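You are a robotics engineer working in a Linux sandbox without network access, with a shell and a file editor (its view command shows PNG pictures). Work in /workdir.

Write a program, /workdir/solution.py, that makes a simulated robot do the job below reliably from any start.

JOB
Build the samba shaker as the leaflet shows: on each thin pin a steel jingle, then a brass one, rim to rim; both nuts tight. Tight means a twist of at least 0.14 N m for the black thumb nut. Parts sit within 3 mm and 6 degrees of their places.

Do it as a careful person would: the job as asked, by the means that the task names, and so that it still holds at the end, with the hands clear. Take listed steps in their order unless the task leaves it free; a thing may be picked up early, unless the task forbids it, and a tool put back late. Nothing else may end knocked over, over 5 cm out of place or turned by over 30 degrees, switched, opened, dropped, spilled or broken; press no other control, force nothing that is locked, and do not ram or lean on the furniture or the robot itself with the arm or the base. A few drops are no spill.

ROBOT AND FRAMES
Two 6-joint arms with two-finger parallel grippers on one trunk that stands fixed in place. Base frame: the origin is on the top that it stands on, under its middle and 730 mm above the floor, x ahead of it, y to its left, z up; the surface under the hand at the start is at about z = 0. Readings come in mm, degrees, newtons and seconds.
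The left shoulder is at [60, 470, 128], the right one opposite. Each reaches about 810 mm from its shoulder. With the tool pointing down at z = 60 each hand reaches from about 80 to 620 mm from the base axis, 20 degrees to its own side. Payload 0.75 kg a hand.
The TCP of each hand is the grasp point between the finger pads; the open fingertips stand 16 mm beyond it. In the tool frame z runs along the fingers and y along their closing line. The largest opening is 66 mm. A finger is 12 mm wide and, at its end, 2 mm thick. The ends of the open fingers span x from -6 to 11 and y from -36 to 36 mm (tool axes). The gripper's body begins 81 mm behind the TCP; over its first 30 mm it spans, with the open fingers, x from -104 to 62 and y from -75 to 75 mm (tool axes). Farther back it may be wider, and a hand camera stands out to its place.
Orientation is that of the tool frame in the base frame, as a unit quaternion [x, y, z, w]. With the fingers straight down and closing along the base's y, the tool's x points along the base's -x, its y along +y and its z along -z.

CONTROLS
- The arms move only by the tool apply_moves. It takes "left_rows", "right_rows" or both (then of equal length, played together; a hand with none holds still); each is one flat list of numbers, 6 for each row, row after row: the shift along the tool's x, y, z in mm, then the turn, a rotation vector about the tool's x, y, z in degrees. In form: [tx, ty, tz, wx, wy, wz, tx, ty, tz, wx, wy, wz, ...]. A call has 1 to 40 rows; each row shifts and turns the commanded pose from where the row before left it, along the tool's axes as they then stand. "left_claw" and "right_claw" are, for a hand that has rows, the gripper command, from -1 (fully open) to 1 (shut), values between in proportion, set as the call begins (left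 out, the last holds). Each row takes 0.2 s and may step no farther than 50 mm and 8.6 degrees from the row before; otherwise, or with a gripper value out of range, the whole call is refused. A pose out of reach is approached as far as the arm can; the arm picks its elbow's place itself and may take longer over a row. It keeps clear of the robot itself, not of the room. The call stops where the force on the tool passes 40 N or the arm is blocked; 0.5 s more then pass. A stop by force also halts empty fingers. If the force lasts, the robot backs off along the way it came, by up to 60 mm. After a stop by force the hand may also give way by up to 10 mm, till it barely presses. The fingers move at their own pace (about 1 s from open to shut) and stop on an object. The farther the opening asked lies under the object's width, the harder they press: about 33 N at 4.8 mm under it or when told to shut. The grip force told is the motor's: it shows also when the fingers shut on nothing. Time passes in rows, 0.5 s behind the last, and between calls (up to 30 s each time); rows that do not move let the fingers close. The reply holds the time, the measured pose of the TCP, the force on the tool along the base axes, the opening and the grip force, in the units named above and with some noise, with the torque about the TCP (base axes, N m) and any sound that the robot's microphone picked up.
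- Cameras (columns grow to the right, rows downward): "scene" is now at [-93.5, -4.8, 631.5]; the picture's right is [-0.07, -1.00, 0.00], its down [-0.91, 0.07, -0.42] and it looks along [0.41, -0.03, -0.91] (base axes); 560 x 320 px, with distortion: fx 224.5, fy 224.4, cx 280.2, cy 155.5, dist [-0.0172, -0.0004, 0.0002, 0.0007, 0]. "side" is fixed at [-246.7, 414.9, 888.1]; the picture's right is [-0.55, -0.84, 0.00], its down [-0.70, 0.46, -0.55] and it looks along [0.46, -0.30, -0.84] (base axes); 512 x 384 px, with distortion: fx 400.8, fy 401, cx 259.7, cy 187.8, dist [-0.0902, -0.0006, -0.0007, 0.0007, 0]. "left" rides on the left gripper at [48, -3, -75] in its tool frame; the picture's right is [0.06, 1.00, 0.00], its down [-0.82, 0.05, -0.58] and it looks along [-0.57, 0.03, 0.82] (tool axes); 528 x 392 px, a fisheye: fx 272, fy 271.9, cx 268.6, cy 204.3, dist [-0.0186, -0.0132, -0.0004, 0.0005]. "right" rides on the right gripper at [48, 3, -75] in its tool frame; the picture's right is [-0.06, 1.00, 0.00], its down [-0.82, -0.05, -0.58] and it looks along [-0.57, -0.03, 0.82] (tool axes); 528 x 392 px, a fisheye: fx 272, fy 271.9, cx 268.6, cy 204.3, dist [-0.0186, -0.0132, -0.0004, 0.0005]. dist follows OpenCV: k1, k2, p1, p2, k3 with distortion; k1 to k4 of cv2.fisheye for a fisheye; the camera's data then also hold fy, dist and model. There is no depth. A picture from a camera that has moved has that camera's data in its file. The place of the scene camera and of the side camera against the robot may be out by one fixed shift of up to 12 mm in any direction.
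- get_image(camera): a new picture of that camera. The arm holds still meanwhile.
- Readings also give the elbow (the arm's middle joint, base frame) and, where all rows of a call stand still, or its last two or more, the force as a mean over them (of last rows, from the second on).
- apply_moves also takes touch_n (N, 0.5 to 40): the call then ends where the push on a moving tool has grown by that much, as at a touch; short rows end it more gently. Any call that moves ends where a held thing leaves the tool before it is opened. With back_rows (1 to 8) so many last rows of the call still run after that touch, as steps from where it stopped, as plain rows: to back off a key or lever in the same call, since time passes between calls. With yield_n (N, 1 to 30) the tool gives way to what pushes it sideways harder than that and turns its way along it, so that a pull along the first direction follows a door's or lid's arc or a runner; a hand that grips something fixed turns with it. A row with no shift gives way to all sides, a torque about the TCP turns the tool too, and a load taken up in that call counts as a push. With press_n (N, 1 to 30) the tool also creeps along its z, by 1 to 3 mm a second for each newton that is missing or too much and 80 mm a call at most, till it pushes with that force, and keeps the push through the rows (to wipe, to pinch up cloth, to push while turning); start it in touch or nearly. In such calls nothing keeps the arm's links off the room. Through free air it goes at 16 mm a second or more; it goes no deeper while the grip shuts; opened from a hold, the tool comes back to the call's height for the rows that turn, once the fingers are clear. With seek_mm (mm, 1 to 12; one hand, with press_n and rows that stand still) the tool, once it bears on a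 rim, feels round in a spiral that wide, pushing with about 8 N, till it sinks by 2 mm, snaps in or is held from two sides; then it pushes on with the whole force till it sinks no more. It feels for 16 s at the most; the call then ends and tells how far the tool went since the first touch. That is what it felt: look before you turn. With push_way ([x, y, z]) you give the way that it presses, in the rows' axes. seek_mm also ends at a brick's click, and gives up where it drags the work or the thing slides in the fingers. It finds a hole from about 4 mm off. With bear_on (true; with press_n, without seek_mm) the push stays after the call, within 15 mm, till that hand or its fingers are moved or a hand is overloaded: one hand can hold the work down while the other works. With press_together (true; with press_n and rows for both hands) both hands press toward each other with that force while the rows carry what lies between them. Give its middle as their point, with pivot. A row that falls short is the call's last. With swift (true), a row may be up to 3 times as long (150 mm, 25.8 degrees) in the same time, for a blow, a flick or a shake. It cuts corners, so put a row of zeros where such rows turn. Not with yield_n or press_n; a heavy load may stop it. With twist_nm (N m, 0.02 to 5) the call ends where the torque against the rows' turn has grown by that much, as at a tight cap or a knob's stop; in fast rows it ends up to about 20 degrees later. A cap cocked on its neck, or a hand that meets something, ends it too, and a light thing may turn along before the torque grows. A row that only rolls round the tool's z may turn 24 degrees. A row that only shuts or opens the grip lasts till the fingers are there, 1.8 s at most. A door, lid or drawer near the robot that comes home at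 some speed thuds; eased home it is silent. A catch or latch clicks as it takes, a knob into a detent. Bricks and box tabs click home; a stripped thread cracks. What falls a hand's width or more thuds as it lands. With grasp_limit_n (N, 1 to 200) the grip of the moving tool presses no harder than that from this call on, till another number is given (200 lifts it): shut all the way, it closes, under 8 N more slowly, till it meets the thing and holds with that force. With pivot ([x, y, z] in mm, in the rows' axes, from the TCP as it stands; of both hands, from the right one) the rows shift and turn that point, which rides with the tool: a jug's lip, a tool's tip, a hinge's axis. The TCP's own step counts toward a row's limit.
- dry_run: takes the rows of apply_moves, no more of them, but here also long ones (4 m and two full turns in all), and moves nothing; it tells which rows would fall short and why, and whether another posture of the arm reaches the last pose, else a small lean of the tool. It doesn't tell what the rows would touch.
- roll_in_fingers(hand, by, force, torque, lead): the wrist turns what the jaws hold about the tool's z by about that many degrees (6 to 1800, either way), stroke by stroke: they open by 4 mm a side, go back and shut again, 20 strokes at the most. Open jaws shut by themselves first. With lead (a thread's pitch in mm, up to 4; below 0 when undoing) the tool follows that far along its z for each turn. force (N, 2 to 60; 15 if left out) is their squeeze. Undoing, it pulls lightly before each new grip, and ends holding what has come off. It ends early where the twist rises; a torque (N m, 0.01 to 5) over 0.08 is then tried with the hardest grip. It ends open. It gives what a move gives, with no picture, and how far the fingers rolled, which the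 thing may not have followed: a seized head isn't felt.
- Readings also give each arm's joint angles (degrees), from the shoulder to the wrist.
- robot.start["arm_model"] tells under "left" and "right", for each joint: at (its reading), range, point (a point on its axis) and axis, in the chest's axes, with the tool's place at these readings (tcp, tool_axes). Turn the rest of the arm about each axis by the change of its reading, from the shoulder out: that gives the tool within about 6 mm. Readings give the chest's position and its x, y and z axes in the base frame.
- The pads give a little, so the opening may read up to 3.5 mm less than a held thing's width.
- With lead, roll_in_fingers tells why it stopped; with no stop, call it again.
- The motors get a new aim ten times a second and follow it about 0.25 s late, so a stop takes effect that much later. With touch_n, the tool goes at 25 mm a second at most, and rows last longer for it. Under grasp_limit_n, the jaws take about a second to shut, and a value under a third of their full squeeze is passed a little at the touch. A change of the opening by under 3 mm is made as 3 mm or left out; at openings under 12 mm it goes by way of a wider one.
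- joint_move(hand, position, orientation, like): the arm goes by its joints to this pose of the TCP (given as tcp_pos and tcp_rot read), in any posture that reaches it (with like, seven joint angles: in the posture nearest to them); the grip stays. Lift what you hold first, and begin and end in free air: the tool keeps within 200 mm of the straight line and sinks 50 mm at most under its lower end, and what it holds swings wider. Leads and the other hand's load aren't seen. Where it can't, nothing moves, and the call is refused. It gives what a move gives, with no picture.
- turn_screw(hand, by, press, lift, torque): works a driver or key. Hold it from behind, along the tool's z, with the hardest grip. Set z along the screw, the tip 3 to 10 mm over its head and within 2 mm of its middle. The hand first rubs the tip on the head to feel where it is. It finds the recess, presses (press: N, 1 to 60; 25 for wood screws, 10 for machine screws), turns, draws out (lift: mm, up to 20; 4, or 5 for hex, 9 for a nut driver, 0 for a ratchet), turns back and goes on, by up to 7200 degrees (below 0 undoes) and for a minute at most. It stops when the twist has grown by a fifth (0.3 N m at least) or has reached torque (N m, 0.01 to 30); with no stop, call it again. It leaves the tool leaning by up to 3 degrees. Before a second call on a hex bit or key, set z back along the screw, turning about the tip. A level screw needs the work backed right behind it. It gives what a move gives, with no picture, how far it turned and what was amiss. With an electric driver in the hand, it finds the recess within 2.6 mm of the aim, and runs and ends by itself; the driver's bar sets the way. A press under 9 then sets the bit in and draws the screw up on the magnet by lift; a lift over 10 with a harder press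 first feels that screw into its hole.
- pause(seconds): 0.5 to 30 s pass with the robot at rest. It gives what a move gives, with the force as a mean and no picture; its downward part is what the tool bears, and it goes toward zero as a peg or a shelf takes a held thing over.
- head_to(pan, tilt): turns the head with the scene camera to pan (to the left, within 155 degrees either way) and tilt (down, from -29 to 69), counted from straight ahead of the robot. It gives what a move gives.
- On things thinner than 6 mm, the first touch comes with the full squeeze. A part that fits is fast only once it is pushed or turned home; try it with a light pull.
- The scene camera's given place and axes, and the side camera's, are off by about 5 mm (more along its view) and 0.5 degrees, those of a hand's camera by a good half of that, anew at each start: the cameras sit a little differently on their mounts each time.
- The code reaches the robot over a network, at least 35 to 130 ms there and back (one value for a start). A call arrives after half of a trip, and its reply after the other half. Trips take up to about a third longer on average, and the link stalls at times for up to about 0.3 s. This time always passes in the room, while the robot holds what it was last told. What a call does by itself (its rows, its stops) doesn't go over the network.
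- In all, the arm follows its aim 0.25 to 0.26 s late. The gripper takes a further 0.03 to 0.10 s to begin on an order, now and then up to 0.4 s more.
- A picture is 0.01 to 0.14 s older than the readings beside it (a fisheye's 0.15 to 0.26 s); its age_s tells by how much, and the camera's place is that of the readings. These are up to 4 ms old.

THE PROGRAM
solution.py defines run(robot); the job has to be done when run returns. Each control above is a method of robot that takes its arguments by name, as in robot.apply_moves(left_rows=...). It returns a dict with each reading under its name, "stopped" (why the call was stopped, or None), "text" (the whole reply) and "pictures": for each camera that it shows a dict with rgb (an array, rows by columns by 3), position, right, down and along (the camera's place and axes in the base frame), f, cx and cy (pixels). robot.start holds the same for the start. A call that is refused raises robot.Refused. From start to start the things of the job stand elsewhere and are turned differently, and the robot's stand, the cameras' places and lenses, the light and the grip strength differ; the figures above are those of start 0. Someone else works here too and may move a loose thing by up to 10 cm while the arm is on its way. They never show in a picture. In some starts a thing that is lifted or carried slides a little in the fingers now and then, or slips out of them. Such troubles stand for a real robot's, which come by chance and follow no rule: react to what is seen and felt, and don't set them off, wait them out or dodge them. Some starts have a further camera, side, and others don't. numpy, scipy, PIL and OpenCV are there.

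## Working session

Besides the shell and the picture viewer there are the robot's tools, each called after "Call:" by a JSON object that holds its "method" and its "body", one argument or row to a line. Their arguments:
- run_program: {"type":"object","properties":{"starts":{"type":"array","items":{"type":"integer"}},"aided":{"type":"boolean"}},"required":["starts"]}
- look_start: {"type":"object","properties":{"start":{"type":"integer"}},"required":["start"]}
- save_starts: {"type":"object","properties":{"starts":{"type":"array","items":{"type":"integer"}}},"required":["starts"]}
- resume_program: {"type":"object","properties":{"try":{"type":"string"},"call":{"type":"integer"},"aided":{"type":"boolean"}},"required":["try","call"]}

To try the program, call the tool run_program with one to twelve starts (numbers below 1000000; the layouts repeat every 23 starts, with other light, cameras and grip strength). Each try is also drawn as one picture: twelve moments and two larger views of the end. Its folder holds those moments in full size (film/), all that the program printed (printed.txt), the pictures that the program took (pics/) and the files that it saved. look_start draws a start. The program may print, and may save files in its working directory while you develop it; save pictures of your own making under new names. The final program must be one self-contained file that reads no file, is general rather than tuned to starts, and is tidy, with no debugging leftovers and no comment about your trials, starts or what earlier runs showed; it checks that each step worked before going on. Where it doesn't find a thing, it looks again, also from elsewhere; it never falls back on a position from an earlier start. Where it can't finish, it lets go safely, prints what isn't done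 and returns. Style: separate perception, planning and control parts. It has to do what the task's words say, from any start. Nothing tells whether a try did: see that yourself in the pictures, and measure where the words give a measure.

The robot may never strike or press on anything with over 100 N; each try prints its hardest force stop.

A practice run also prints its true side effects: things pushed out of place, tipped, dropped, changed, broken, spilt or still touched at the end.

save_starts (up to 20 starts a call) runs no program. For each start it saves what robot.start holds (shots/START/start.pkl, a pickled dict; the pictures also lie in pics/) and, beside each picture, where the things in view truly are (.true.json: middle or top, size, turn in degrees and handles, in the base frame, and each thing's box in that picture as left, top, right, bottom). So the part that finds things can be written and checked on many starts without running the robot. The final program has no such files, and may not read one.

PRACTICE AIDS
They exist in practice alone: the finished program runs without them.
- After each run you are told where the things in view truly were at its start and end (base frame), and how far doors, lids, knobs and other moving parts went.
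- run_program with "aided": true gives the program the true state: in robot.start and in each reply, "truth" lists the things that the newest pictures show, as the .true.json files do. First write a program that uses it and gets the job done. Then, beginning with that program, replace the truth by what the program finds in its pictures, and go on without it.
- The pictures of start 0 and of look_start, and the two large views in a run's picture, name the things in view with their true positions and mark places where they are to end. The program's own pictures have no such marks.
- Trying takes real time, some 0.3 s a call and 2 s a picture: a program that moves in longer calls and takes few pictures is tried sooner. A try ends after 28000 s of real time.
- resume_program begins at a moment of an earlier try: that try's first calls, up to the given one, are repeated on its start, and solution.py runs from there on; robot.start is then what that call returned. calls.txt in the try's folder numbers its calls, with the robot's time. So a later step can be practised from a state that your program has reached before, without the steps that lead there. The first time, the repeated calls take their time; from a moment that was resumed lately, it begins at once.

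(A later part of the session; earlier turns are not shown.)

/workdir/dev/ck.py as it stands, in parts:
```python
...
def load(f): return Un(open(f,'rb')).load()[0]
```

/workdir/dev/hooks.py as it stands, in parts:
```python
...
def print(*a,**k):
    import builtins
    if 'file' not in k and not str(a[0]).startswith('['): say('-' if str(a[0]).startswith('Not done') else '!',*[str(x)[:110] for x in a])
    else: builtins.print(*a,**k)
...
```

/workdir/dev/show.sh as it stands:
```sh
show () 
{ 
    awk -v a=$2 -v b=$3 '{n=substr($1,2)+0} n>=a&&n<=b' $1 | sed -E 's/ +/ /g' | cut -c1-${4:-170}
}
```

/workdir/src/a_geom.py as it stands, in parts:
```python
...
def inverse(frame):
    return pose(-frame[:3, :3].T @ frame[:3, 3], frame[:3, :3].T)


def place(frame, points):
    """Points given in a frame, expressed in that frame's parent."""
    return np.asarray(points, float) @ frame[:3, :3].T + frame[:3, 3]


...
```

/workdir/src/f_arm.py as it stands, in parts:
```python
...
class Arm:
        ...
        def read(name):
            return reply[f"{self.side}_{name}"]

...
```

```bash
cd /workdir && . dev/show.sh; show runs/025_start22/log.txt 670 870 210
```

```text
[670] look right z 104 peg 1.00 | fra 1.00 [ 4.4 -0.2 -0.1] | rai 0.70 [ 0. -0.1 0.1]
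[670] inspect 0.72 [-0.1 -0.2 -0.5 -3.4 2. 0. ]
[670] PLAN t=962 thumb nut at +135 mm along the frame cost 2.8 right tilt 7 from [ 194. -147.7 0. ] head 60 330 to [311.4 32.6 57.4] 
[674] look right z 103 peg 0.89 | fra 0.99 [0.4 1. 0.1] | rai 0.73 [ 0.3 -0.2 0.1] | spa 1.00 [ 0.9 -0.5 0.2]
[674] measure thu 0.95 [ 0.1 -0.2 0. ]
[677] look right z 42 peg 0.59 | fra 0.95 [-0.2 0.3 0.1] | rai!!! 0.69 [-0.4 -0. 0.2] | spa 0.82 [0.7 0.1 0.3] | spa 0.62 [-0.4 0.7 1. ]
[677] measure thu 0.83 [ 0.2 -0.2 0. ]
[679] settle True 1 [-1.1 -0.7 -0.6] rot [-0.3 0. -0. ]
[680] opening 0 -> 20.9
[683] look right z 106 hold 1.00/1.00 [ 1. 0. 24.3] tilt [-6.6 -0.1] peg 0.82 | fra 0.97 [ 0.3 0.6 -0. ] | rai 0.74 [ 0.2 -0.2 0.1] | spa 0.93 [ 0.6 -0.4 0.1]
[686] look right z 107 hold 0.89/0.87 [ 1.1 0. 24.3] tilt [-6.6 -0.1] peg 0.98 | fra 0.98 [ 0.9 0.5 -0.1] | rai 0.67 [ 0.1 -0.3 0.3]
[690] look right z 93 hold 0.57/0.59 [ 0.5 0. 23.9] tilt [-6.7 -0.1] peg 0.87 | fra 0.97 [0.4 0.9 0.2] | rai 0.80 [-0.3 -0.5 0.6]
[691] settle True 1 [0.8 0.6 6.1] rot [ 0.4 -0.2 0.1]
[693] dip [ 1.4 0.5 -0.1] rot [-0.3 0. 0.1] F [-2.3 -6.7 5.6]
[693] PECK thumb nut False gap 5.5
[696] look right z 94 hold 0.62/0.62 [ 1.1 0. 24.3] tilt [-6.6 -0.1] peg 0.88 | fra 1.00 [0.5 0.8 0. ] | rai!!! 0.77 [-0.4 -1.4 0.7]
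[697] settle True 1 [0.7 0.6 6.6] rot [ 1.2 -0.4 -0.2]
[700] dip [ 0.9 1. -0.3] rot [ 0.9 -0.2 -0.2] F [-2.8 -3.8 4.9]
[700] PECK thumb nut False gap 5.3
[703] look right z 95 hold 0.54/0.59 [ 0.5 0. 23.9] tilt [-6.7 -0.1] peg 0.89 | fra 0.97 [-0.1 0.5 -0. ] | raiWIDE 0.78 [-0.5 -1.7 0.7]
[705] settle True 2 [0.4 1.1 8.8] rot [ 0.5 -0.1 -0.2]
[707] dip [1.2 1. 2.2] rot [-0. 0. -0.2] F [-4.1 -6.4 5.8]
[707] PECK thumb nut False gap 7.8
[711] look right z 108 hold 0.73/0.89 [ 2.3 0.2 25.2] tilt [-6.5 -0.2] peg 0.97 | fra 0.99 [ 0.4 0.2 -0.2] | rai 0.66 [-0.2 -0.4 0.4]
[715] look right z 96 hold 0.54/0.61 [ 0.5 0. 23.9] tilt [-6.7 -0.1] peg 0.92 | fra 1.00 [0.2 0.7 0.1] | rai 0.83 [-0.4 -0.6 0.5]
[720] settle True 5 [0.4 1. 7.7] rot [ 0.3 -0.1 0. ]
[724] dip [-0.7 -0.5 -3.6] rot [-0.7 0.6 -0. ] F [-3.9 -7.3 5.1]
[726] look right z 83 hold 0.51/0.54 [ 0.5 0. 23.9] tilt [-6.7 -0.1] peg 0.87 | fra 0.97 [-0. 0.9 0.1] | rai!!! 0.78 [-0.6 -0.9 0.6]
[726] PECK thumb nut False gap 2.1
[729] look right z 94 hold 0.54/0.57 [ 0.5 0. 23.9] tilt [-6.7 -0.1] peg 0.87 | fra 1.00 [-0.1 0.1 -0. ] | rai 0.78 [-0.5 -0.7 0.6]
[735] settle True 6 [ 0.9 1.2 11.8] rot [ 0.8 -0.3 -0.1]
[738] dip [1.5 1.3 2.1] rot [-0.1 0. -0.2] F [-0.7 -3.3 6.6]
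[738] PECK thumb nut False gap 7.7
[741] look right z 95 hold 0.51/0.59 [ 0.5 0. 23.9] tilt [-6.7 -0.1] peg 0.87 | fra 1.00 [ 0.5 0.1 -0.1] | rai 0.82 [-0.5 -0.7 0.5]
[748] settle False 7 [ 1.5 1.9 13.5] rot [ 0.7 -0.6 0.1]
[751] dip [0.7 1.6 2.1] rot [-0.4 -0.1 0.2] F [-2.5 -5.7 5.2]
[751] PECK thumb nut False gap 7.7
[755] look right z 109 hold 0.81/0.81 [ 2.1 0.2 25.1] tilt [-6.6 -0.3] peg 1.00 | fra 0.97 [-0.1 -0.1 -0.3] | rai 0.67 [-0.1 -0.3 0.2]
[759] look right z 96 hold 0.51/0.59 [ 0.5 0. 23.9] tilt [-6.7 -0.1] peg 0.88 | fra 0.97 [0.2 0.5 0. ] | rai 0.81 [-0.4 -0.6 0.5]
[766] settle False 7 [0.6 1.7 9.3] rot [ 0.3 0. -0.2]
[769] dip [0.6 0.6 2.1] rot [-0.5 0.3 -0.2] F [-1.5 -3.6 6.6]
[769] PECK thumb nut False gap 7.7
[772] look right z 94 hold 0.51/0.59 [ 0.5 0. 23.9] tilt [-6.7 -0.1] peg 0.89 | fra 1.00 [0.2 0.5 0. ] | rai!!! 0.77 [-0.5 -1. 0.6]
[775] settle True 3 [0.7 0.4 6.4] rot [ 0.3 -0. -0.4]
[778] dip [ 0.1 -0.8 -3.3] rot [-0.6 0.6 -0.5] F [-3.9 -8.6 6.2]
[780] look right z 83 hold 0.51/0.57 [ 0.5 0. 23.9] tilt [-6.7 -0.1] peg 0.86 | fra 0.92 [-0.4 -0.9 -0.1] | raiWIDE 0.80 [-0.5 -0.8 0.8]
[780] PECK thumb nut False gap 2.1
[783] look right z 96 hold 0.51/0.62 [ 0.5 0. 23.9] tilt [-6.7 -0.1] peg 0.85 | fra 0.77 [-0.8 -0. -0.1] | raiWIDE 0.79 [-1. -0.6 0.5]
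[789] settle True 6 [ 1.1 1.2 10.6] rot [ 1.3 -0.7 0.1]
[792] dip [0.5 0.1 2.1] rot [ 0.5 -0.3 0.1] F [ 0.1 -0.6 6.4]
[792] PECK thumb nut False gap 7.7
[792] ! Trying again: the thumb nut at +135 mm along the frame doesn't go on
[795] overview missing []
[798] look right z 106 hold 0.95/0.95 [ 2.1 0.2 25.1] tilt [-6.6 -0.3] fra 0.98 [-0.2 0.7 -0. ] | rai 0.79 [-0.1 -0.5 0.4] | spa 1.00 [ 0.8 -0.3 -0.1]
[809] dip [0.2 1.3 1.5] rot [-0.3 0.3 -0.1] F [-2.6 -8.3 16.4]
[810] opening 30 -> 30.2
[813] overview missing ['thumb nut']
[814] opening 66 -> 66.1
[817] look right z 104 peg 0.88 | fra 0.96 [-0.5 -0.6 -0.2] | rai 0.79 [-0.1 0.1 0.3] | spa 0.92 [ 0.5 -0.3 0.2] | spa 0.93 [0.5 0.6 0.9]
[820] look right z 107 peg 0.87 | fra 0.98 [-0.2 0.3 -0.3] | rai 0.70 [ 0.2 -0.1 0.2] | spa 0.75 [0.5 0.1 0.5]
[823] look right z 106 fra 0.97 [-0. 0.7 -0.2] | rai 0.78 [-0. 0. 0.7] | spa 1.00 [ 0.6 -0.4 -0.1]
[826] look right z 106 fra 1.00 [0.6 0. 0. ] | rai 0.68 [-0.1 -0.4 0.3]
[826] IDENT thumb nut True [ 171.2 -172.5 9.5] lean 0 | 0.95@2 0.84@174 0.76@32 | truth [172, -173, 10] tilt 0 yaw -64
[826] PLAN t=1132 thumb nut at +135 mm along the frame cost 2.7 right tilt 7 from [ 171.2 -172.5 0. ] head 135 330 to [310.3 32. 57.4] 
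[829] look right z 104 peg 0.78 | fra 0.98 [-0.5 0.3 -0.2] | rai 0.75 [-0. -0.2 0.2] | spa 0.93 [ 0.4 -0.1 -0.1]
[829] measure thu 0.97 [-0.5 1.8 0.3]
[832] look right z 42 fra 0.96 [-0.2 -0.1 0. ] | rai!!! 0.69 [-0.2 0.5 0. ] | spa 0.93 [ 0.5 -1.3 0.9] | spa 0.57 [-0.8 0.6 1. ]
[832] measure thu 0.78 [ 0.4 -0.5 0.1]
[833] settle True 0 [ 0.1 -0.1 -0. ] rot [ 0. -0. 0.2]
[834] opening 0 -> 20.3
[837] look right z 109 hold 1.00/1.00 [ 1.8 -0. 24.5] tilt [-7.1 -0. ] fra 0.97 [-0.2 0.7 -0.2] | rai 0.78 [0.2 0.1 0.1] | spa 1.00 [ 0.3 0. -0.2]
[840] look right z 108 hold 0.86/0.89 [ 1.7 0. 24.5] tilt [-7.1 0. ] peg 0.97 | fra 0.96 [ 0.1 0.2 -0.3] | rai 0.65 [ 0. -0.1 0.3]
[844] look right z 95 hold 0.62/0.63 [ 1.9 0. 24.5] tilt [-7. 0.] peg 0.85 | fra 0.94 [0.2 0.5 0.1] | rai 0.78 [-0.2 -0. 0.7]
[845] settle True 1 [0.4 1.1 7.7] rot [ 1.2 -0.3 -0.1]
[848] dip [ 0.3 1.3 -0.8] rot [ 0.7 0.1 -0.2] F [-2.6 -5.4 5.1]
[848] PECK thumb nut False gap 4.8
[851] look right z 94 hold 0.57/0.58 [ 1.7 0. 24.4] tilt [-7. -0.] peg 0.87 | fra 1.00 [0.4 0.6 0. ] | rai 0.80 [-0.2 -0.6 0.6]
[854] settle True 3 [0.6 0.9 6.3] rot [ 0.6 -0.1 -0.1]
[858] dip [ 0.2 -0.9 -6.6] rot [-0.6 0.4 -0.1] F [-0.5 -0.7 8.3]
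[860] look right z 81 hold 0.54/0.57 [ 1.7 0. 24.4] tilt [-7. -0.] peg 0.87 | fra 1.00 [0.7 0.6 0. ] | rai!!! 0.71 [ 0.9 0.7 -1.3]
[860] PECK thumb nut True gap -0.8
[861] opening 30 -> 30.4
[864] look right z 102 peg 0.93 | fra 0.98 [ 0.1 0.3 -0.3] | rai 0.83 [-0.3 -0.3 0.6]
[864] inspect 0.56 [-1. 0.7 0.2 -1.6 -2.2 -0. ]
[867] look right z 104 peg 0.97 | peg 1.00 | fra 0.69 [-0.4 -0.6 -0.1] | rai 0.96 [ 0.4 -0.7 0.3]
[870] look right z 49 peg 0.99 | fra 0.71 [-0.4 -0.2 0.3] | rai 0.94 [ 0.3 -1. 0.4] | spa 1.00 [-1.1 0.4 0.6]
```

```bash
cd /workdir && . dev/show.sh; grep -n "PLAN\|snug\|inspect\|Trying\|IDENT" runs/025_start20/log.txt | tail -42 | cut -c1-150
```

```text
134:[280] PLAN t=403 brass jingle at -40 mm along the frame cost 7.4 right tilt 0 from [ 298.4 -280.1   19. ] head 285 0 to [209.7 -37.6  19. ] 
151:[313]    inspect 0.72 [ 2.3  0.1 -1.4  4.   5.1 -0. ]
152:[313] PLAN t=443 brass jingle at +40 mm along the frame cost 7.7 right tilt 0 from [ 371.9 -251.9   19. ] head 285 0 to [209.1  42.9  19. ] 
169:[342]    inspect 0.74 [ 1.6 -0.7 -1.   1.4  6.5 -0. ]
170:[342] PLAN t=479 brass jingle at +95 mm along the frame cost 10.0 right tilt 13 from [ 397.9 -326.7   19. ] head 270 0 to [209.2  98.7  19. ] 
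187:[375]    inspect 0.58 [ 2.  -1.1 -0.6  2.   5.7  0. ]
188:[375] PLAN t=520 spacer at +0 mm along the frame cost 2.1 right tilt 0 from [   9.4 -228.     0. ] head 105 345 to [210.    4.1  12. ] 
205:[410]    inspect 0.92 [ 0.3 -0.3 -0.9  0.1 -2.6 -0. ]
206:[410] PLAN t=562 spacer at -135 mm along the frame cost 2.3 right tilt 0 from [121.5 -76.4   0. ] head 75 345 to [ 210.5 -130.5   12. ] 
223:[442]    inspect 0.83 [ 0.3 -0.  -0.6  0.2 -2.4  0. ]
224:[442] PLAN t=598 spacer at +135 mm along the frame cost 1.9 left tilt 0 from [138.8 204.9   0. ] head 285 195 to [208.8 139.2  12. ] 
241:[475]    inspect 0.86 [-0.  -0.1 -0.3 -0.2  2.3  0. ]
242:[475] PLAN t=646 rail at +0 mm along the frame cost 3.6 right tilt 0 from [348.  -23.4   0. ] head 0 0 to [209.4   3.7  42. ] 
248:[487] ! Trying again: stopped in row 4 (right hand): the held thing left the tool; the commanded pose is now the measu
258:[506] IDENT rail True [349.6 -24.3   5. ] lean 0 | 0.73@0 | truth [354, -29, 5] tilt 0 yaw -84
259:[506] PLAN t=702 rail at +0 mm along the frame cost 3.6 right tilt 0 from [349.6 -24.3   0. ] head 0 0 to [209.2   4.8  42. ] 
275:[544]    inspect 0.96 [-0.1 -0.1  0.4 -0.5  0.1  0. ]
276:[544] PLAN t=739 thumb nut at -135 mm along the frame cost 1.8 right tilt 0 from [ 140.  -274.1    0. ] head 75 330 to [ 211.3 -130.4   57.4] 
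292:[577]    inspect 0.91 [  2.   -1.5  -0.6  -7.2 -10.6  -0. ]
298:[590]    inspect 0.76 [-0.6 -1.2 -0.5 -6.9  2.7  0. ]
349:[654] snug 0.27 friction 0.04 level 52.1
353:[662]    inspect 0.72 [ 0.7 -0.8 -0.7 -4.5 -0.8  0. ]
354:[662] PLAN t=959 thumb nut at +135 mm along the frame cost 3.0 left tilt 0 from [106.1 -13.1   0. ] head 315 210 to [206.4 135.9  57.4] 
378:[714]    inspect 0.89 [-2.3 -1.8 -1.  -5.6 11.3 -0.1]
384:[727]    inspect 0.72 [ 0.2 -0.7 -0.3 -3.7 -0.7 -0. ]
443:[794] snug 0.30 friction 0.05 level 52.0
447:[802]    inspect 0.94 [  0.5  -3.4  -0.7 -12.7  -1.7   0.2]
453:[815]    inspect 0.94 [  0.2  -3.1  -0.5 -12.7  -1.2   0. ]
461:[824] snug 0.40 friction 0.05 level 52.0
465:[832]    inspect 0.94 [  0.6  -3.   -0.8 -11.6  -2.6  -0.1]
471:[845]    inspect 0.75 [ 0.3 -1.5 -0.6 -7.3 -1.7 -0.1]
479:[854] snug 0.34 friction 0.05 level 52.0
483:[862]    inspect 0.96 [ -0.4  -3.2  -0.6 -12.6   0.8   0.1]
489:[875]    inspect 0.92 [  1.1  -3.1  -0.8 -12.   -4.2  -0.1]
497:[884] snug 0.31 friction 0.05 level 52.0
501:[892]    inspect 0.92 [ -0.3  -3.1  -0.7 -12.5   0.3  -0.3]
507:[905]    inspect 0.92 [  0.5  -3.   -0.5 -12.2  -2.2  -0.1]
515:[915] snug 0.35 friction 0.06 level 52.0
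519:[923]    inspect 0.94 [  0.1  -3.3  -0.7 -13.   -1.2   0.2]
525:[937]    inspect 0.79 [-0.6 -1.6 -0.9 -7.2  1.  -0. ]
533:[946] snug 0.36 friction 0.06 level 52.0
537:[954]    inspect 0.92 [ -0.3  -2.9  -0.6 -11.9  -0.3  -0.2]
```

```bash
cd /workdir && for s in 15 16 18 21; do echo == $s; grep "snug\|inspect\|Trying\|IDENT\|PLAN.*nut" runs/025_start$s/log.txt | tail -17 | cut -c1-130; done
```

```text
== 15
[444] IDENT spacer True [201.1 114.3  15. ] lean 0 | 1.00@0 1.00@180 0.31@110 | truth [201, 113, 15] tilt 0 yaw -124
[478]    inspect 0.90 [-0.5 -0.1 -0.7 -0.3  2.2  0. ]
[522]    inspect 0.95 [ 0.  -0.   0.8 -0.6  0.2 -0. ]
[522] PLAN t=704 thumb nut at -135 mm along the frame cost 1.7 right tilt 0 from [ 168.1 -166.3    0. ] head 75 315 to [ 251.9 -27
[553]    inspect 0.93 [ 1.8 -1.7 -0.2 -8.1 -8.3  0.2]
[565]    inspect 0.93 [  0.8  -2.6  -0.3 -11.5  -2.2  -0.1]
[633] snug 0.29 friction 0.06 level 52.1
[641]    inspect 0.87 [  0.2  -3.   -0.2 -11.9  -0.2  -0.2]
[654]    inspect 0.85 [ -0.6  -2.8  -0.7 -10.3   3.   -0. ]
[664] snug 0.30 friction 0.03 level 52.0
[672]    inspect 0.91 [ -0.2  -3.   -0.2 -11.9   1.8   0.1]
[672] PLAN t=963 thumb nut at +135 mm along the frame cost 3.2 right tilt 0 from [ 203.9 -226.6    0. ] head 0 345 to [247.   -5.8
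[736]    inspect 0.73 [  3.   -0.9  -0.9  -2.9 -11.9   0.1]
[739]    inspect 0.92 [  0.5  -2.9   0.1 -11.3  -3.9  -0. ]
[751]    inspect 0.76 [ 0.6 -0.3  0.2 -3.6 -1.5  0. ]
[817] snug 0.29 friction 0.03 level 52.1
[825]    inspect 0.69 [ 0.2 -0.4 -0.4 -4.7 -1.2 -0.1]
== 16
[294]    inspect 0.58 [ 2.   0.3 -1.2  2.4  6.5  0. ]
[329]    inspect 0.66 [ 0.  -0.8  0.1 -3.4 -1.5 -0. ]
[364]    inspect 0.85 [ 0.2 -0.2 -0.5 -0.9 -5.3 -0. ]
[407]    inspect 0.72 [-1.4  0.7 -0.1 -0.2  1.5  0. ]
[447]    inspect 0.83 [-0.2  0.  -0.9  0.6  2.  -0. ]
[483]    inspect 0.87 [-0.2 -0.   0.5 -0.3  0.2 -0. ]
[483] PLAN t=624 thumb nut at -135 mm along the frame cost 2.0 right tilt 0 from [ 325.4 -445.5    0. ] head 0 345 to [127.8 -75.5
[512]    inspect 0.93 [  2.6  -0.3  -0.6  -1.7 -10.7   0.1]
[525]    inspect 0.73 [-0.  -0.4 -0.3 -5.1  1.5 -0.2]
[595] snug 0.24 friction 0.04 level 52.0
[603]    inspect 0.96 [ -0.1  -2.7  -0.8 -11.2   1.5  -0.1]
[603] PLAN t=848 thumb nut at +135 mm along the frame cost 8.8 left tilt 13 from [ 55.9 -88.9   0. ] head 210 195 to [130.9 195.  
[649]    inspect 0.69 [-0.4  0.4 -0.8  0.5  4.2  0. ]
[663]    inspect 0.69 [ 0.2 -0.3 -0.3 -4.  -0.1 -0. ]
[737] snug 0.17 friction 0.05 level 52.0
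[753] snug 0.21 friction 0.05 level 52.0
[761]    inspect 0.72 [ 0.4 -0.4 -0.9 -4.2 -0.9 -0. ]
== 18
[516]    inspect 0.73 [ 0.5 -0.4 -0.3 -4.7 -0.4 -0.1]
[586] snug 0.28 friction 0.07 level 52.1
[594]    inspect 0.73 [ 0.2 -0.2 -0.6 -4.1  1.   0. ]
[594] PLAN t=943 thumb nut at +135 mm along the frame cost 2.7 left tilt 0 from [265.7 -21.8   0. ] head 300 180 to [157.   60.   
[719] ! Trying again: the thumb nut at +135 mm along the frame doesn't go on
[759] IDENT thumb nut True [245.1 227.2   9.5] lean 0 | 1.00@3 0.90@173 0.72@54 | truth [246, 227, 10] tilt 0 yaw 93
[759] PLAN t=1141 thumb nut at +135 mm along the frame cost 2.0 left tilt 0 from [245.1 227.2   0. ] head 180 180 to [158.1  61.1 
[797]    inspect 0.75 [-0.6 -0.2 -0.7 -1.   5.7 -0. ]
[811]    inspect 0.95 [  0.6  -2.7  -0.6 -11.2  -1.4  -0.1]
[874] snug 0.27 friction 0.07 level 52.1
[882]    inspect 0.91 [  1.2  -2.9  -1.  -11.9  -3.6   0.1]
[895]    inspect 0.91 [  0.2  -3.   -1.2 -12.4  -0.3   0. ]
[904] snug 0.29 friction 0.04 level 52.0
[912]    inspect 0.96 [  0.4  -3.   -1.1 -12.1  -0.7   0.1]
[925]    inspect 0.94 [ -0.1  -3.1  -0.7 -13.3   0.8  -0. ]
[935] snug 0.27 friction 0.07 level 52.0
[943]    inspect 0.94 [ -0.   -2.9  -0.9 -11.8   0.4   0.1]
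== 21
[480] IDENT spacer True [464.2 327.   15. ] lean 0 | 1.00@0 1.00@180 0.32@150 | truth [471, 326, 15] tilt 0 yaw 34
[517]    inspect 0.88 [-0.1 -0.  -0.6 -0.3  1.8  0. ]
[533] ! Trying again: the frame is not where it was
[560]    inspect 0.94 [ 0.  -0.   0.5 -0.5  0.2 -0. ]
[560] PLAN t=777 thumb nut at -135 mm along the frame cost 1.6 right tilt 0 from [  11.2 -288.9    0. ] head 105 315 to [ 292.3 -1
[591]    inspect 0.74 [ 0.   0.3 -0.1 -2.4 -3.1 -0. ]
[604]    inspect 0.70 [ 0.2 -0.  -0.  -2.9  0.5  0.1]
[670] snug 0.30 friction 0.06 level 52.1
[678]    inspect 0.88 [ -0.1  -2.4  -0.8 -11.    1.5   0.1]
[678] PLAN t=1002 thumb nut at +135 mm along the frame cost 2.5 left tilt 0 from [191.9 -15.4   0. ] head 285 210 to [296.5  79.5 
[715]    inspect 0.93 [-2.5 -1.3 -0.8 -5.9 10.8  0.1]
[728]    inspect 0.74 [-1.  -1.4 -0.6 -7.3  3.  -0.1]
[794] snug 0.27 friction 0.06 level 52.1
[802]    inspect 0.98 [  0.   -3.1  -0.6 -13.7  -0.7  -0.3]
[814]    inspect 0.91 [  0.7  -2.9  -0.6 -12.8  -2.4  -0. ]
[824] snug 0.30 friction 0.05 level 52.0
[832]    inspect 0.88 [-0.8 -2.1 -0.7 -9.9  2.5  0. ]
```

```bash
cd /workdir && cat dev/m.py dev/pic.py; python3 - <<'E'
import pickle,numpy as np
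exec(open('src/a_geom.py').read())
L=pickle.load(open('runs/025_start20/log.pkl','rb'))
for v in L['views']:
    if v['n'] in (802,815,662,727): 
        c=v['camera']
        for k,p in v['things']:
            if 'nut' in k: print(v['n'],place(inverse(c),p[:3,3]))
E
python3 dev/pic.py runs/025_start20 802 815 662 727
```

```text
#!/usr/bin/env python3
"""montage: m.py out scale cols files..."""
import sys, cv2, numpy as np, os
out,scale,cols=sys.argv[1],float(sys.argv[2]),int(sys.argv[3])
ims=[]
for f in sys.argv[4:]:
    crop=None; rot=False
    if f.endswith('@'): rot=True; f=f[:-1]
    if ':' in f: f,c=f.split(':'); crop=[int(v) for v in c.split(',')]
    im=cv2.imread(f)
    if crop: im=im[crop[1]:crop[3],crop[0]:crop[2]]
    if rot: im=im[::-1,::-1]
    im=cv2.resize(im,None,fx=scale,fy=scale,interpolation=cv2.INTER_CUBIC)
    cv2.putText(im,os.path.basename(f)[:-4],(4,14),0,0.5,(255,0,255),1)
    ims.append(im)
h=max(i.shape[0] for i in ims); w=max(i.shape[1] for i in ims)
rows=(len(ims)+cols-1)//cols
M=np.zeros((rows*h,cols*w,3),np.uint8)
for k,i in enumerate(ims): M[k//cols*h:k//cols*h+i.shape[0],k%cols*w:k%cols*w+i.shape[1]]=i
cv2.imwrite('view/'+out+'.png',M)
import sys,pickle,glob
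run=sys.argv[1]; L=pickle.load(open(run+'/log.pkl','rb'))['log']
calls=[e[0] for e in L if e[1]=='get_image']; pics=sorted((p for p in glob.glob(run+'/pics/*.png') if '/000_' not in p),key=lambda p:int(p.split('/')[-1].split('_')[0]))
print(' '.join(pics[calls.index(int(n))] for n in sys.argv[2:]))
662 [ -1.71073301 -31.80264367 128.84658539]
662 [ 105.85626105 -155.02578536  105.6052526 ]
727 [-264.0741739   -63.01560777  117.41596914]
727 [  3.57435104 -29.8571391  131.342313  ]
802 [-269.90095805  -67.43999624  101.43519188]
802 [ -2.62397322 -37.98790912 125.83986242]
815 [-269.64868405  -62.58352246  107.07478894]
815 [ -1.82680289 -35.93023336 128.54668111]
runs/025_start20/pics/860_left.png runs/025_start20/pics/874_left.png runs/025_start20/pics/716_right.png runs/025_start20/pics/782_left.png
```

```bash
cd /workdir && R=runs/025_start20; python3 dev/m.py m1 4.5 4 $R/pics/860_left.png:225,90,305,175 $R/pics/874_left.png:225,90,305,175 $R/pics/716_right.png:225,95,305,180 $R/pics/782_left.png:235,100,315,185 && python3 dev/m.py m2 3 4 $R/v0802.jpg:338,135,458,262 $R/v0815.jpg:338,135,458,262 $R/v0662.jpg:338,142,458,270 $R/v0727.jpg:352,150,472,277 && python3 -c "
import cv2,numpy as np
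a=cv2.imread('view/m1.png');b=cv2.imread('view/m2.png');cv2.imwrite('view/m1.png',np.vstack([a[:,:1440],b[:,:1440]]))"
```

```text
(no output)
```

View /workdir/view/m1.png

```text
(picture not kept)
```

```bash
cd /workdir && cat src/b_picture.py
```

```text
# ======================================================================================
# PERCEPTION: pictures, outlines and model fitting
# ======================================================================================

LIGHT_GAMMA = 2.2
GREYS = ("grey", "black", "charcoal")


def ramp(values, low, high):
    return np.clip((values - low) / (high - low), 0, 1)


def sample(image, pixels):
    """Bilinear samples at an (n, m, 2) array of pixel positions."""
    pixels = np.nan_to_num(pixels).astype(np.float32)
    return cv2.remap(image, pixels[..., 0], pixels[..., 1], cv2.INTER_LINEAR,
                     borderMode=cv2.BORDER_REPLICATE)


class Picture:
    """One camera picture: its lens, and how much each pixel looks like each material.

    Colours are judged against the table's; `table` is that colour in a wider view of the same camera."""

    def __init__(self, data, table=None):
        self.rgb = np.asarray(data["rgb"], np.float32)
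        self.size = np.array(self.rgb.shape[1::-1])
        self.focal = np.array([data["f"], data.get("fy", data["f"])])
        self.centre = np.array([data["cx"], data["cy"]])
        self.dist = np.asarray(data.get("dist", np.zeros(5)), float)
        self.fisheye = data.get("model") == "fisheye"
        axes = np.array([data["right"], data["down"], data["along"]]).T
        self.told = pose(data["position"], nearest_rotation(axes))
        self.camera = self.told
        self.lit = np.ones(self.rgb.shape[:2], np.float32)
        if self.fisheye:
            border = (self.rgb.max(2) < 12).astype(np.uint8)
            rows, columns = np.indices(border.shape)
            border[np.hypot(columns - self.centre[0], rows - self.centre[1]) < 0.97 * self.focal[0]] = 0
            self.lit -= cv2.dilate(border, np.ones((13, 13), np.uint8))
        self.free = self.lit.copy()
        self.table = self._table_colour() if table is None else self._colour_like(table)
        self._classify(self.table)

    def _colour_like(self, table):
        colours = self.rgb[::4, ::4].reshape(-1, 3)
        ratios = np.log((colours + 1) / table)
        colours = colours[(np.ptp(ratios, axis=1) < 0.045) & (ratios[:, 1] > -0.6)]
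        if len(colours) < 200:
            return table
        return np.median(colours[colours[:, 1] >= np.percentile(colours[:, 1], 35)], 0)

    def _table_colour(self):
        grid = np.stack(np.meshgrid(*(np.arange(0, n, 4) for n in self.size)), -1).reshape(-1, 2)
        spots, colours = self.on_level(grid, 0), self.rgb[grid[:, 1], grid[:, 0]]
        pale = (colours.min(1) > 0.55 * colours.max(1)) & (colours[:, 1] > 60)
        near = pale & (abs(spots[:, 0] - 150) < 330) & (abs(spots[:, 1]) < 560)
        colours = colours[near if near.sum() > 200 else pale if pale.any() else slice(None)]
        colours = colours[colours[:, 1] >= np.percentile(colours[:, 1], 35)]
        blueness = colours[:, 2] / (colours[:, 1] + 1)
        return np.median(colours[blueness <= np.percentile(blueness, 30) + 0.04], 0)

    def _classify(self, table):
        self.linear = ((self.rgb / table) ** LIGHT_GAMMA).astype(np.float32)
        relative = (cv2.GaussianBlur(self.rgb, (0, 0), 0.7) + 4) / (table + 4)
        red = np.log(relative[..., 0] / relative[..., 1])
        blue = np.log(relative[..., 2] / relative[..., 1])
        light = relative.max(2)
        seen = ramp(light, 0.14, 0.26)
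        dark = ramp(light, 0.55, 0.3)
        # From close by, a bluish tint tells glossy dark plastic from a shadow.
        bluish_dark = ramp(light - 0.38 * ramp(blue, -0.04, 0.12), 0.36, 0.2)
        neutral = ramp(abs(red), 0.35, 0.22) * ramp(blue, -0.3, -0.12)
        self.materials = {
            "green": ramp(red, -0.15, -0.4) * ramp(light, 0.1, 0.2),
            "red": ramp(red + blue, 0.15, 0.45) * ramp(red, 0.15, 0.35) * seen,
            "yellow": ramp(blue, -0.38, -0.7) * ramp(red, -0.15, 0) * ramp(red, 0.7, 0.55) * seen,
            "wood": ramp(red, 0.08, 0.2) * ramp(red + blue, 0.35, 0.2) * ramp(red + blue, -0.3, -0.12) * seen,
            "grey": ramp(blue, 0.0, 0.09) * ramp(abs(red), 0.2, 0.12) * ramp(light, 0.3, 0.42),
            "black": dark * neutral,
            "charcoal": (bluish_dark if self.fisheye else dark) * neutral,
            "table": ramp(abs(red), 0.14, 0.08) * ramp(blue, 0.1, 0.05) * ramp(blue, -0.3, -0.2)
            * (1 - dark),
        }
        self.materials = {name: image.astype(np.float32) for name, image in self.materials.items()}

    def project(self, points):
        """Pixels of points that are given in the camera's frame."""
        k = self.dist
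        if self.fisheye:
            radius = np.hypot(points[..., 0], points[..., 1]) + 1e-9
            angle = np.arctan2(radius, points[..., 2])
            a = np.minimum(angle, 1.4) ** 2
            bent = angle * (1 + a * (k[0] + a * (k[1] + a * (k[2] + a * k[3]))))
            return points[..., :2] * (bent / radius)[..., None] * self.focal + self.centre
        x, y = (points[..., i] / np.maximum(points[..., 2], 1e-3) for i in (0, 1))
        a = np.minimum(x * x + y * y, 3.0)
        gain = 1 + a * (k[0] + a * (k[1] + a * k[4]))
        bent = np.stack([x * gain + 2 * k[2] * x * y + k[3] * (a + 2 * x * x),
                         y * gain + k[2] * (a + 2 * y * y) + 2 * k[3] * x * y], -1)
        return bent * self.focal + self.centre

    def pixels(self, points):
        """Pixels of points that are given in the base frame."""
        return self.project(place(inverse(self.camera), points))

    def rays(self, pixels):
        """Directions of sight in the base frame for an (n, 2) array of pixels."""
        flat = ((np.asarray(pixels, float) - self.centre) / self.focal).reshape(-1, 2)
        if self.fisheye:
            k, bent = self.dist, np.linalg.norm(flat, axis=1) + 1e-9
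            angle = bent
            for _ in range(6):
                a = np.minimum(angle, 1.4) ** 2
                angle = bent / (1 + a * (k[0] + a * (k[1] + a * (k[2] + a * k[3]))))
            rays = np.c_[flat * (np.sin(angle) / bent)[:, None], np.cos(angle)]
        else:
            flat = cv2.undistortPoints(flat[:, None], np.eye(3), self.dist)[:, 0]
            rays = unit(np.c_[flat, np.ones(len(flat))])
        return rays @ self.camera[:3, :3].T

    def on_level(self, pixels, height):
        """Where the pixels' rays meet a level plane."""
        rays, eye = self.rays(pixels), self.camera[:3, 3]
        return eye + rays * ((height - eye[2]) / np.minimum(rays[:, 2], -1e-3))[:, None]

    def shows(self, pixels):
        """Which pixels lie in the picture and are not hidden."""
        inside = ((pixels > 4) & (pixels < self.size - 5)).all(-1)
        whole = np.clip(np.nan_to_num(pixels).round().astype(int), 0, self.size - 1)
        return inside & (self.free[whole[..., 1], whole[..., 0]] > 0)

    def region(self, shape, where, margin=0):
        """Mask of the pixels that a shape covers, grown or shrunk by a margin in pixels."""
        mask = np.zeros(self.rgb.shape[:2], np.uint8)
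        points, _ = shape.silhouette(where, self.camera, 0.02)
        cv2.fillPoly(mask, [np.clip(self.pixels(points), -3000, 3000).round().astype(np.int32)], 1)
        kernel = cv2.getStructuringElement(cv2.MORPH_ELLIPSE, (2 * abs(margin) + 1,) * 2)
        return (cv2.dilate if margin >= 0 else cv2.erode)(mask, kernel) > 0

    def coverage(self, shapes, where):
        """The share of the visible pixels of some shapes that look like their materials."""
        looks = np.concatenate([self.materials[s.material][self.region(s, where) & (self.free > 0)] for s in shapes])
        return float(looks.mean()) if len(looks) else 0.0

    def backdrop(self, shape, where):
        """The share of the pixels round a shape that look like the bare table."""
        ring = self.region(shape, where, 6) & ~self.region(shape, where, 3) & (self.free > 0)
        return float(self.materials["table"][ring].mean()) if ring.any() else 0.0

    def hide(self, shape, where, margin=3):
        self.free[self.region(shape, where, margin)] = 0


class Shape:
    """A convex body of one material, with round holes (x, y, z, radius) in its top."""

    def __init__(self, vertices, material, holes=()):
        self.vertices = np.asarray(vertices, float)
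        self.material, self.holes = material, holes

    def silhouette(self, where, camera, spacing):
        """Points along the outline, about `spacing` radians apart, and their outward normals."""
        eye, vertices = camera[:3, 3], place(where, self.vertices)
        sights = unit(vertices - eye)
        view = -UP if sights[:, 2].max() < -0.05 else unit(sights.mean(0))
        side = unit(np.cross(view, camera[:3, 0]))
        flat = sights @ np.c_[side, np.cross(view, side)] / np.maximum(sights @ view, 0.02)[:, None]
        ring = cv2.convexHull(flat.astype(np.float32), returnPoints=False)[:, 0]
        start, end = ring, np.roll(ring, -1)
        normals = unit(np.cross(sights[start], sights[end]))
        normals *= np.sign(np.einsum("ij,ij->i", normals, vertices[start] - vertices.mean(0)))[:, None]
        arcs = np.arccos(np.clip(np.einsum("ij,ij->i", sights[start], sights[end]), -1, 1)) + 1e-9
        ends = np.cumsum(arcs)
        count = int(np.clip(ends[-1] / spacing, 24, 400))
        along = (np.arange(count) + 0.5) / count * ends[-1]
        edge = np.searchsorted(ends, along)
        share = 1 - (ends[edge] - along) / arcs[edge]
        ranges = np.linalg.norm(vertices - eye, axis=1)
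        near, far = share * ranges[start][edge], (1 - share) * ranges[end][edge]
        weight = (near / (near + far))[:, None]
        return vertices[start][edge] * (1 - weight) + vertices[end][edge] * weight, normals[edge]

    def blocks(self, where, eye, points):
        """Which points the shape's bounding box hides from an eye."""
        eye, local = place(inverse(where), eye), place(inverse(where), points)
        bounds = np.array([self.vertices.min(0) + 0.5, self.vertices.max(0) - 0.5])
        shares = (bounds[:, None] - eye) / (local - eye + 1e-9)
        return shares.min(0).max(1) < np.minimum(shares.max(0).min(1), 1)

    def encloses(self, where, camera, points):
        """Which points a camera sees inside the shape's outline."""
        _, normals = self.silhouette(where, camera, 0.02)
        return ((points - camera[:3, 3]) @ normals.T).max(1) < 0.3

    def edges(self, where, camera, spacing, per_hole):
        """Points on the outline and the holes' rims, with normals that point away from the material."""
        points, normals = self.silhouette(where, camera, spacing)
        for hole in self.holes if per_hole else ():
            sight = place(where, hole[:3]) - camera[:3, 3]
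            if hole[3] * abs(sight @ where[:3, 2]) / (sight @ sight) > 13 * spacing / min(per_hole, 16):
                rim, outward = circle_edge(where, camera, hole[:3], hole[3], per_hole)
                points, normals = np.vstack([points, rim]), np.vstack([normals, -outward])
        return points, normals


class Dish(Shape):
    """A shiny dish. Of its convex side only the crown shows, as its wall mirrors the table."""

    def __init__(self, rim, crown, material, holes):
        super().__init__(rim, material, holes)
        self.crown = Shape(crown, material)

    def silhouette(self, where, camera, spacing):
        side = self.crown if place(inverse(where), camera[:3, 3])[2] < 0 else super()
        return side.silhouette(where, camera, spacing)


def circle_edge(where, camera, centre, radius, count):
    """Points on a circle about a body's z axis, with their outward normals as a camera sees them."""
    angles = np.arange(count) * 2 * np.pi / count
    outward = np.c_[np.cos(angles), np.sin(angles), np.zeros(count)] @ where[:3, :3].T
    points = place(where, centre) + radius * outward
    normals = unit(np.cross(np.cross(where[:3, 2], outward), points - camera[:3, 3]))
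    return points, normals * np.sign(np.einsum("ij,ij->i", normals, outward))[:, None]


def box(half_length, half_width, height, bevel=0.0):
    corners = []
    for x, y, z in itertools.product((-1, 1), (-1, 1), (0, 1)):
        for cut in (1 - np.eye(3)) * bevel:
            corners.append((x * (half_length - cut[0]), y * (half_width - cut[1]), abs(z * height - cut[2])))
    return np.array(corners)


def lathe(*profile):
    angles = np.arange(48) * np.pi / 24
    return np.array([(r * np.cos(a), r * np.sin(a), z) for r, z in profile for a in angles])


def edge_terms(picture, points, normals, where):
    """Pixels and pixel normals of edge points, and how a step of the body moves the edges."""
    pixels = picture.pixels(points)
    slopes = np.stack([picture.pixels(points + 0.01 * axis) - pixels for axis in np.eye(3)], -1) / 0.01
    tangents = np.einsum("nij,nj->ni", slopes, np.cross(normals, points - picture.camera[:3, 3]))
    across = unit(np.c_[-tangents[:, 1], tangents[:, 0]])
    gradient = np.einsum("ni,nij->nj", across, slopes)
    sign = np.sign(np.einsum("nj,nj->n", gradient, normals))[:, None]
    gradient = (gradient * sign) @ where[:3, :3]
    return pixels, across * sign, np.c_[gradient, np.cross(place(inverse(where), points), gradient)]


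def find_edges(picture, material, pixels, across, reach):
    """How far outward of each pixel the material ends, and whether it clearly does."""
    steps = np.arange(-reach - 3, reach + 3.01, 0.5)
    amount = sample(picture.materials[material], pixels[:, None] + steps[:, None] * across[:, None])
    total = np.cumsum(np.c_[np.zeros(len(pixels)), amount], 1)
    k = np.arange(6, len(steps) - 6)
    drop = (total[:, k] - total[:, k - 5] - total[:, k + 6] + total[:, k + 1]) / 5
    best = np.argmax(drop - 0.25 * (steps[k] / reach) ** 2, 1)
    found = drop[np.arange(len(best)), best] > 0.4
    offsets, contrast = sharpen_edges(picture, pixels, across, steps[k][best])
    return offsets, found & (contrast > 0.1)


def sharpen_edges(picture, pixels, across, offsets):
    """Moves each offset to where the colour is halfway between the edge's two sides."""
    window = np.arange(-2.5, 2.51, 0.5)
    for _ in range(3):
        colours = sample(picture.linear, pixels[:, None] + (offsets[:, None] + window)[..., None] * across[:, None])
        outside = colours[:, -2:].mean(1)
        change = colours[:, :2].mean(1) - outside
        share = np.einsum("nsc,nc->ns", colours - outside[:, None], change) / ((change ** 2).sum(1) + 1e-6)[:, None]
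        offsets = offsets + np.clip(np.clip(share[:, 1:-1], -0.1, 1.1).sum(1) * 0.5 - 2.25, -1, 1)
    level = colours.mean(1).sum(1) / 3 + 0.05
    return offsets, np.linalg.norm(change, axis=1) / np.sqrt(level)


class Fit:
    """The pose at which bodies fixed to each other best match their edges in some pictures.

    All edges may be seen a little too far out or in; that is the seventh unknown.
    `per_hole` is how many points, and so how much weight, the rim of a hole gets."""

    SWELL = 0.3

    def __init__(self, pictures, shapes, guess, spread, reach, per_hole=12):
        self.pose, prior = guess, np.linalg.inv(spread)
        for reach in [reach] + [r for r in (60, 40, 28, 19, 13, 9, 6, 4) if r < reach] + [3, 3]:
            slopes, offsets = self._measure(pictures, shapes, reach, per_hole * (reach < 5))
            slopes = np.c_[slopes, np.ones(len(offsets))]
            pull, misses = prior @ step_between(self.pose, guess), offsets
            trust = min(1, 16 / max(len(offsets), 1)) / (0.25 + reach / 12) ** 2
            for softness in (1, 0.5, 0.3, 0.25):
                weights = trust / (1 + (misses / (softness * reach)) ** 2) ** 2
                normal = slopes.T @ (slopes * weights[:, None]) + np.diag([0] * 6 + [self.SWELL ** -2])
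                gradient, coupling = slopes.T @ (weights * offsets), normal[:6, 6] / normal[6, 6]
                self.information = normal[:6, :6] - np.outer(coupling, normal[6, :6])
                self.gradient = gradient[:6] - coupling * gradient[6]
                step = np.linalg.solve(self.information + prior, self.gradient + pull)
                misses = offsets - slopes @ np.r_[step, gradient[6] / normal[6, 6] - coupling @ step]
            self.pose = stepped(self.pose, step)
            self.gradient = self.gradient - self.information @ step
        matched = abs(misses) < 1.2
        self.support = matched.sum() / max(self.shown, 1)
        self.ends_matched = (matched & self._lengthwise(slopes)).sum()

    def convinces(self, support):
        """Whether that share of the edges matches, and the ends too where they show."""
        return self.support >= support and (self.ends_shown < 6 or self.ends_matched >= 0.35 * self.ends_shown)

    @staticmethod
    def _lengthwise(slopes):
        return abs(slopes[:, 0]) > 1.5 * abs(slopes[:, 1])

    def _measure(self, pictures, shapes, reach, per_hole):
        slopes, offsets = [np.zeros((0, 6))], [np.zeros(0)]
        self.shown = self.ends_shown = 0
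        for picture, shape in itertools.product(pictures, shapes):
            points, normals = shape.edges(self.pose, picture.camera, 3 / picture.focal[0], per_hole)
            pixels, across, terms = edge_terms(picture, points, normals, self.pose)
            shown = picture.shows(pixels + 2 * across) & picture.shows(pixels - 2 * across)
            for other in (s for s in shapes if s is not shape):
                shown &= ~(other.encloses(self.pose, picture.camera, points) if other.material == shape.material
                           else other.blocks(self.pose, picture.camera[:3, 3], points))
            if shown.any():
                pixels, across, terms = pixels[shown], across[shown], terms[shown]
                found_at, found = find_edges(picture, shape.material, pixels, across, reach)
                found &= picture.shows(pixels + (found_at[:, None] + 2) * across)
                slopes.append(terms[found])
                offsets.append(found_at[found])
                self.shown += len(pixels)
                self.ends_shown += self._lengthwise(terms).sum()
        return np.vstack(slopes), np.concatenate(offsets)
```

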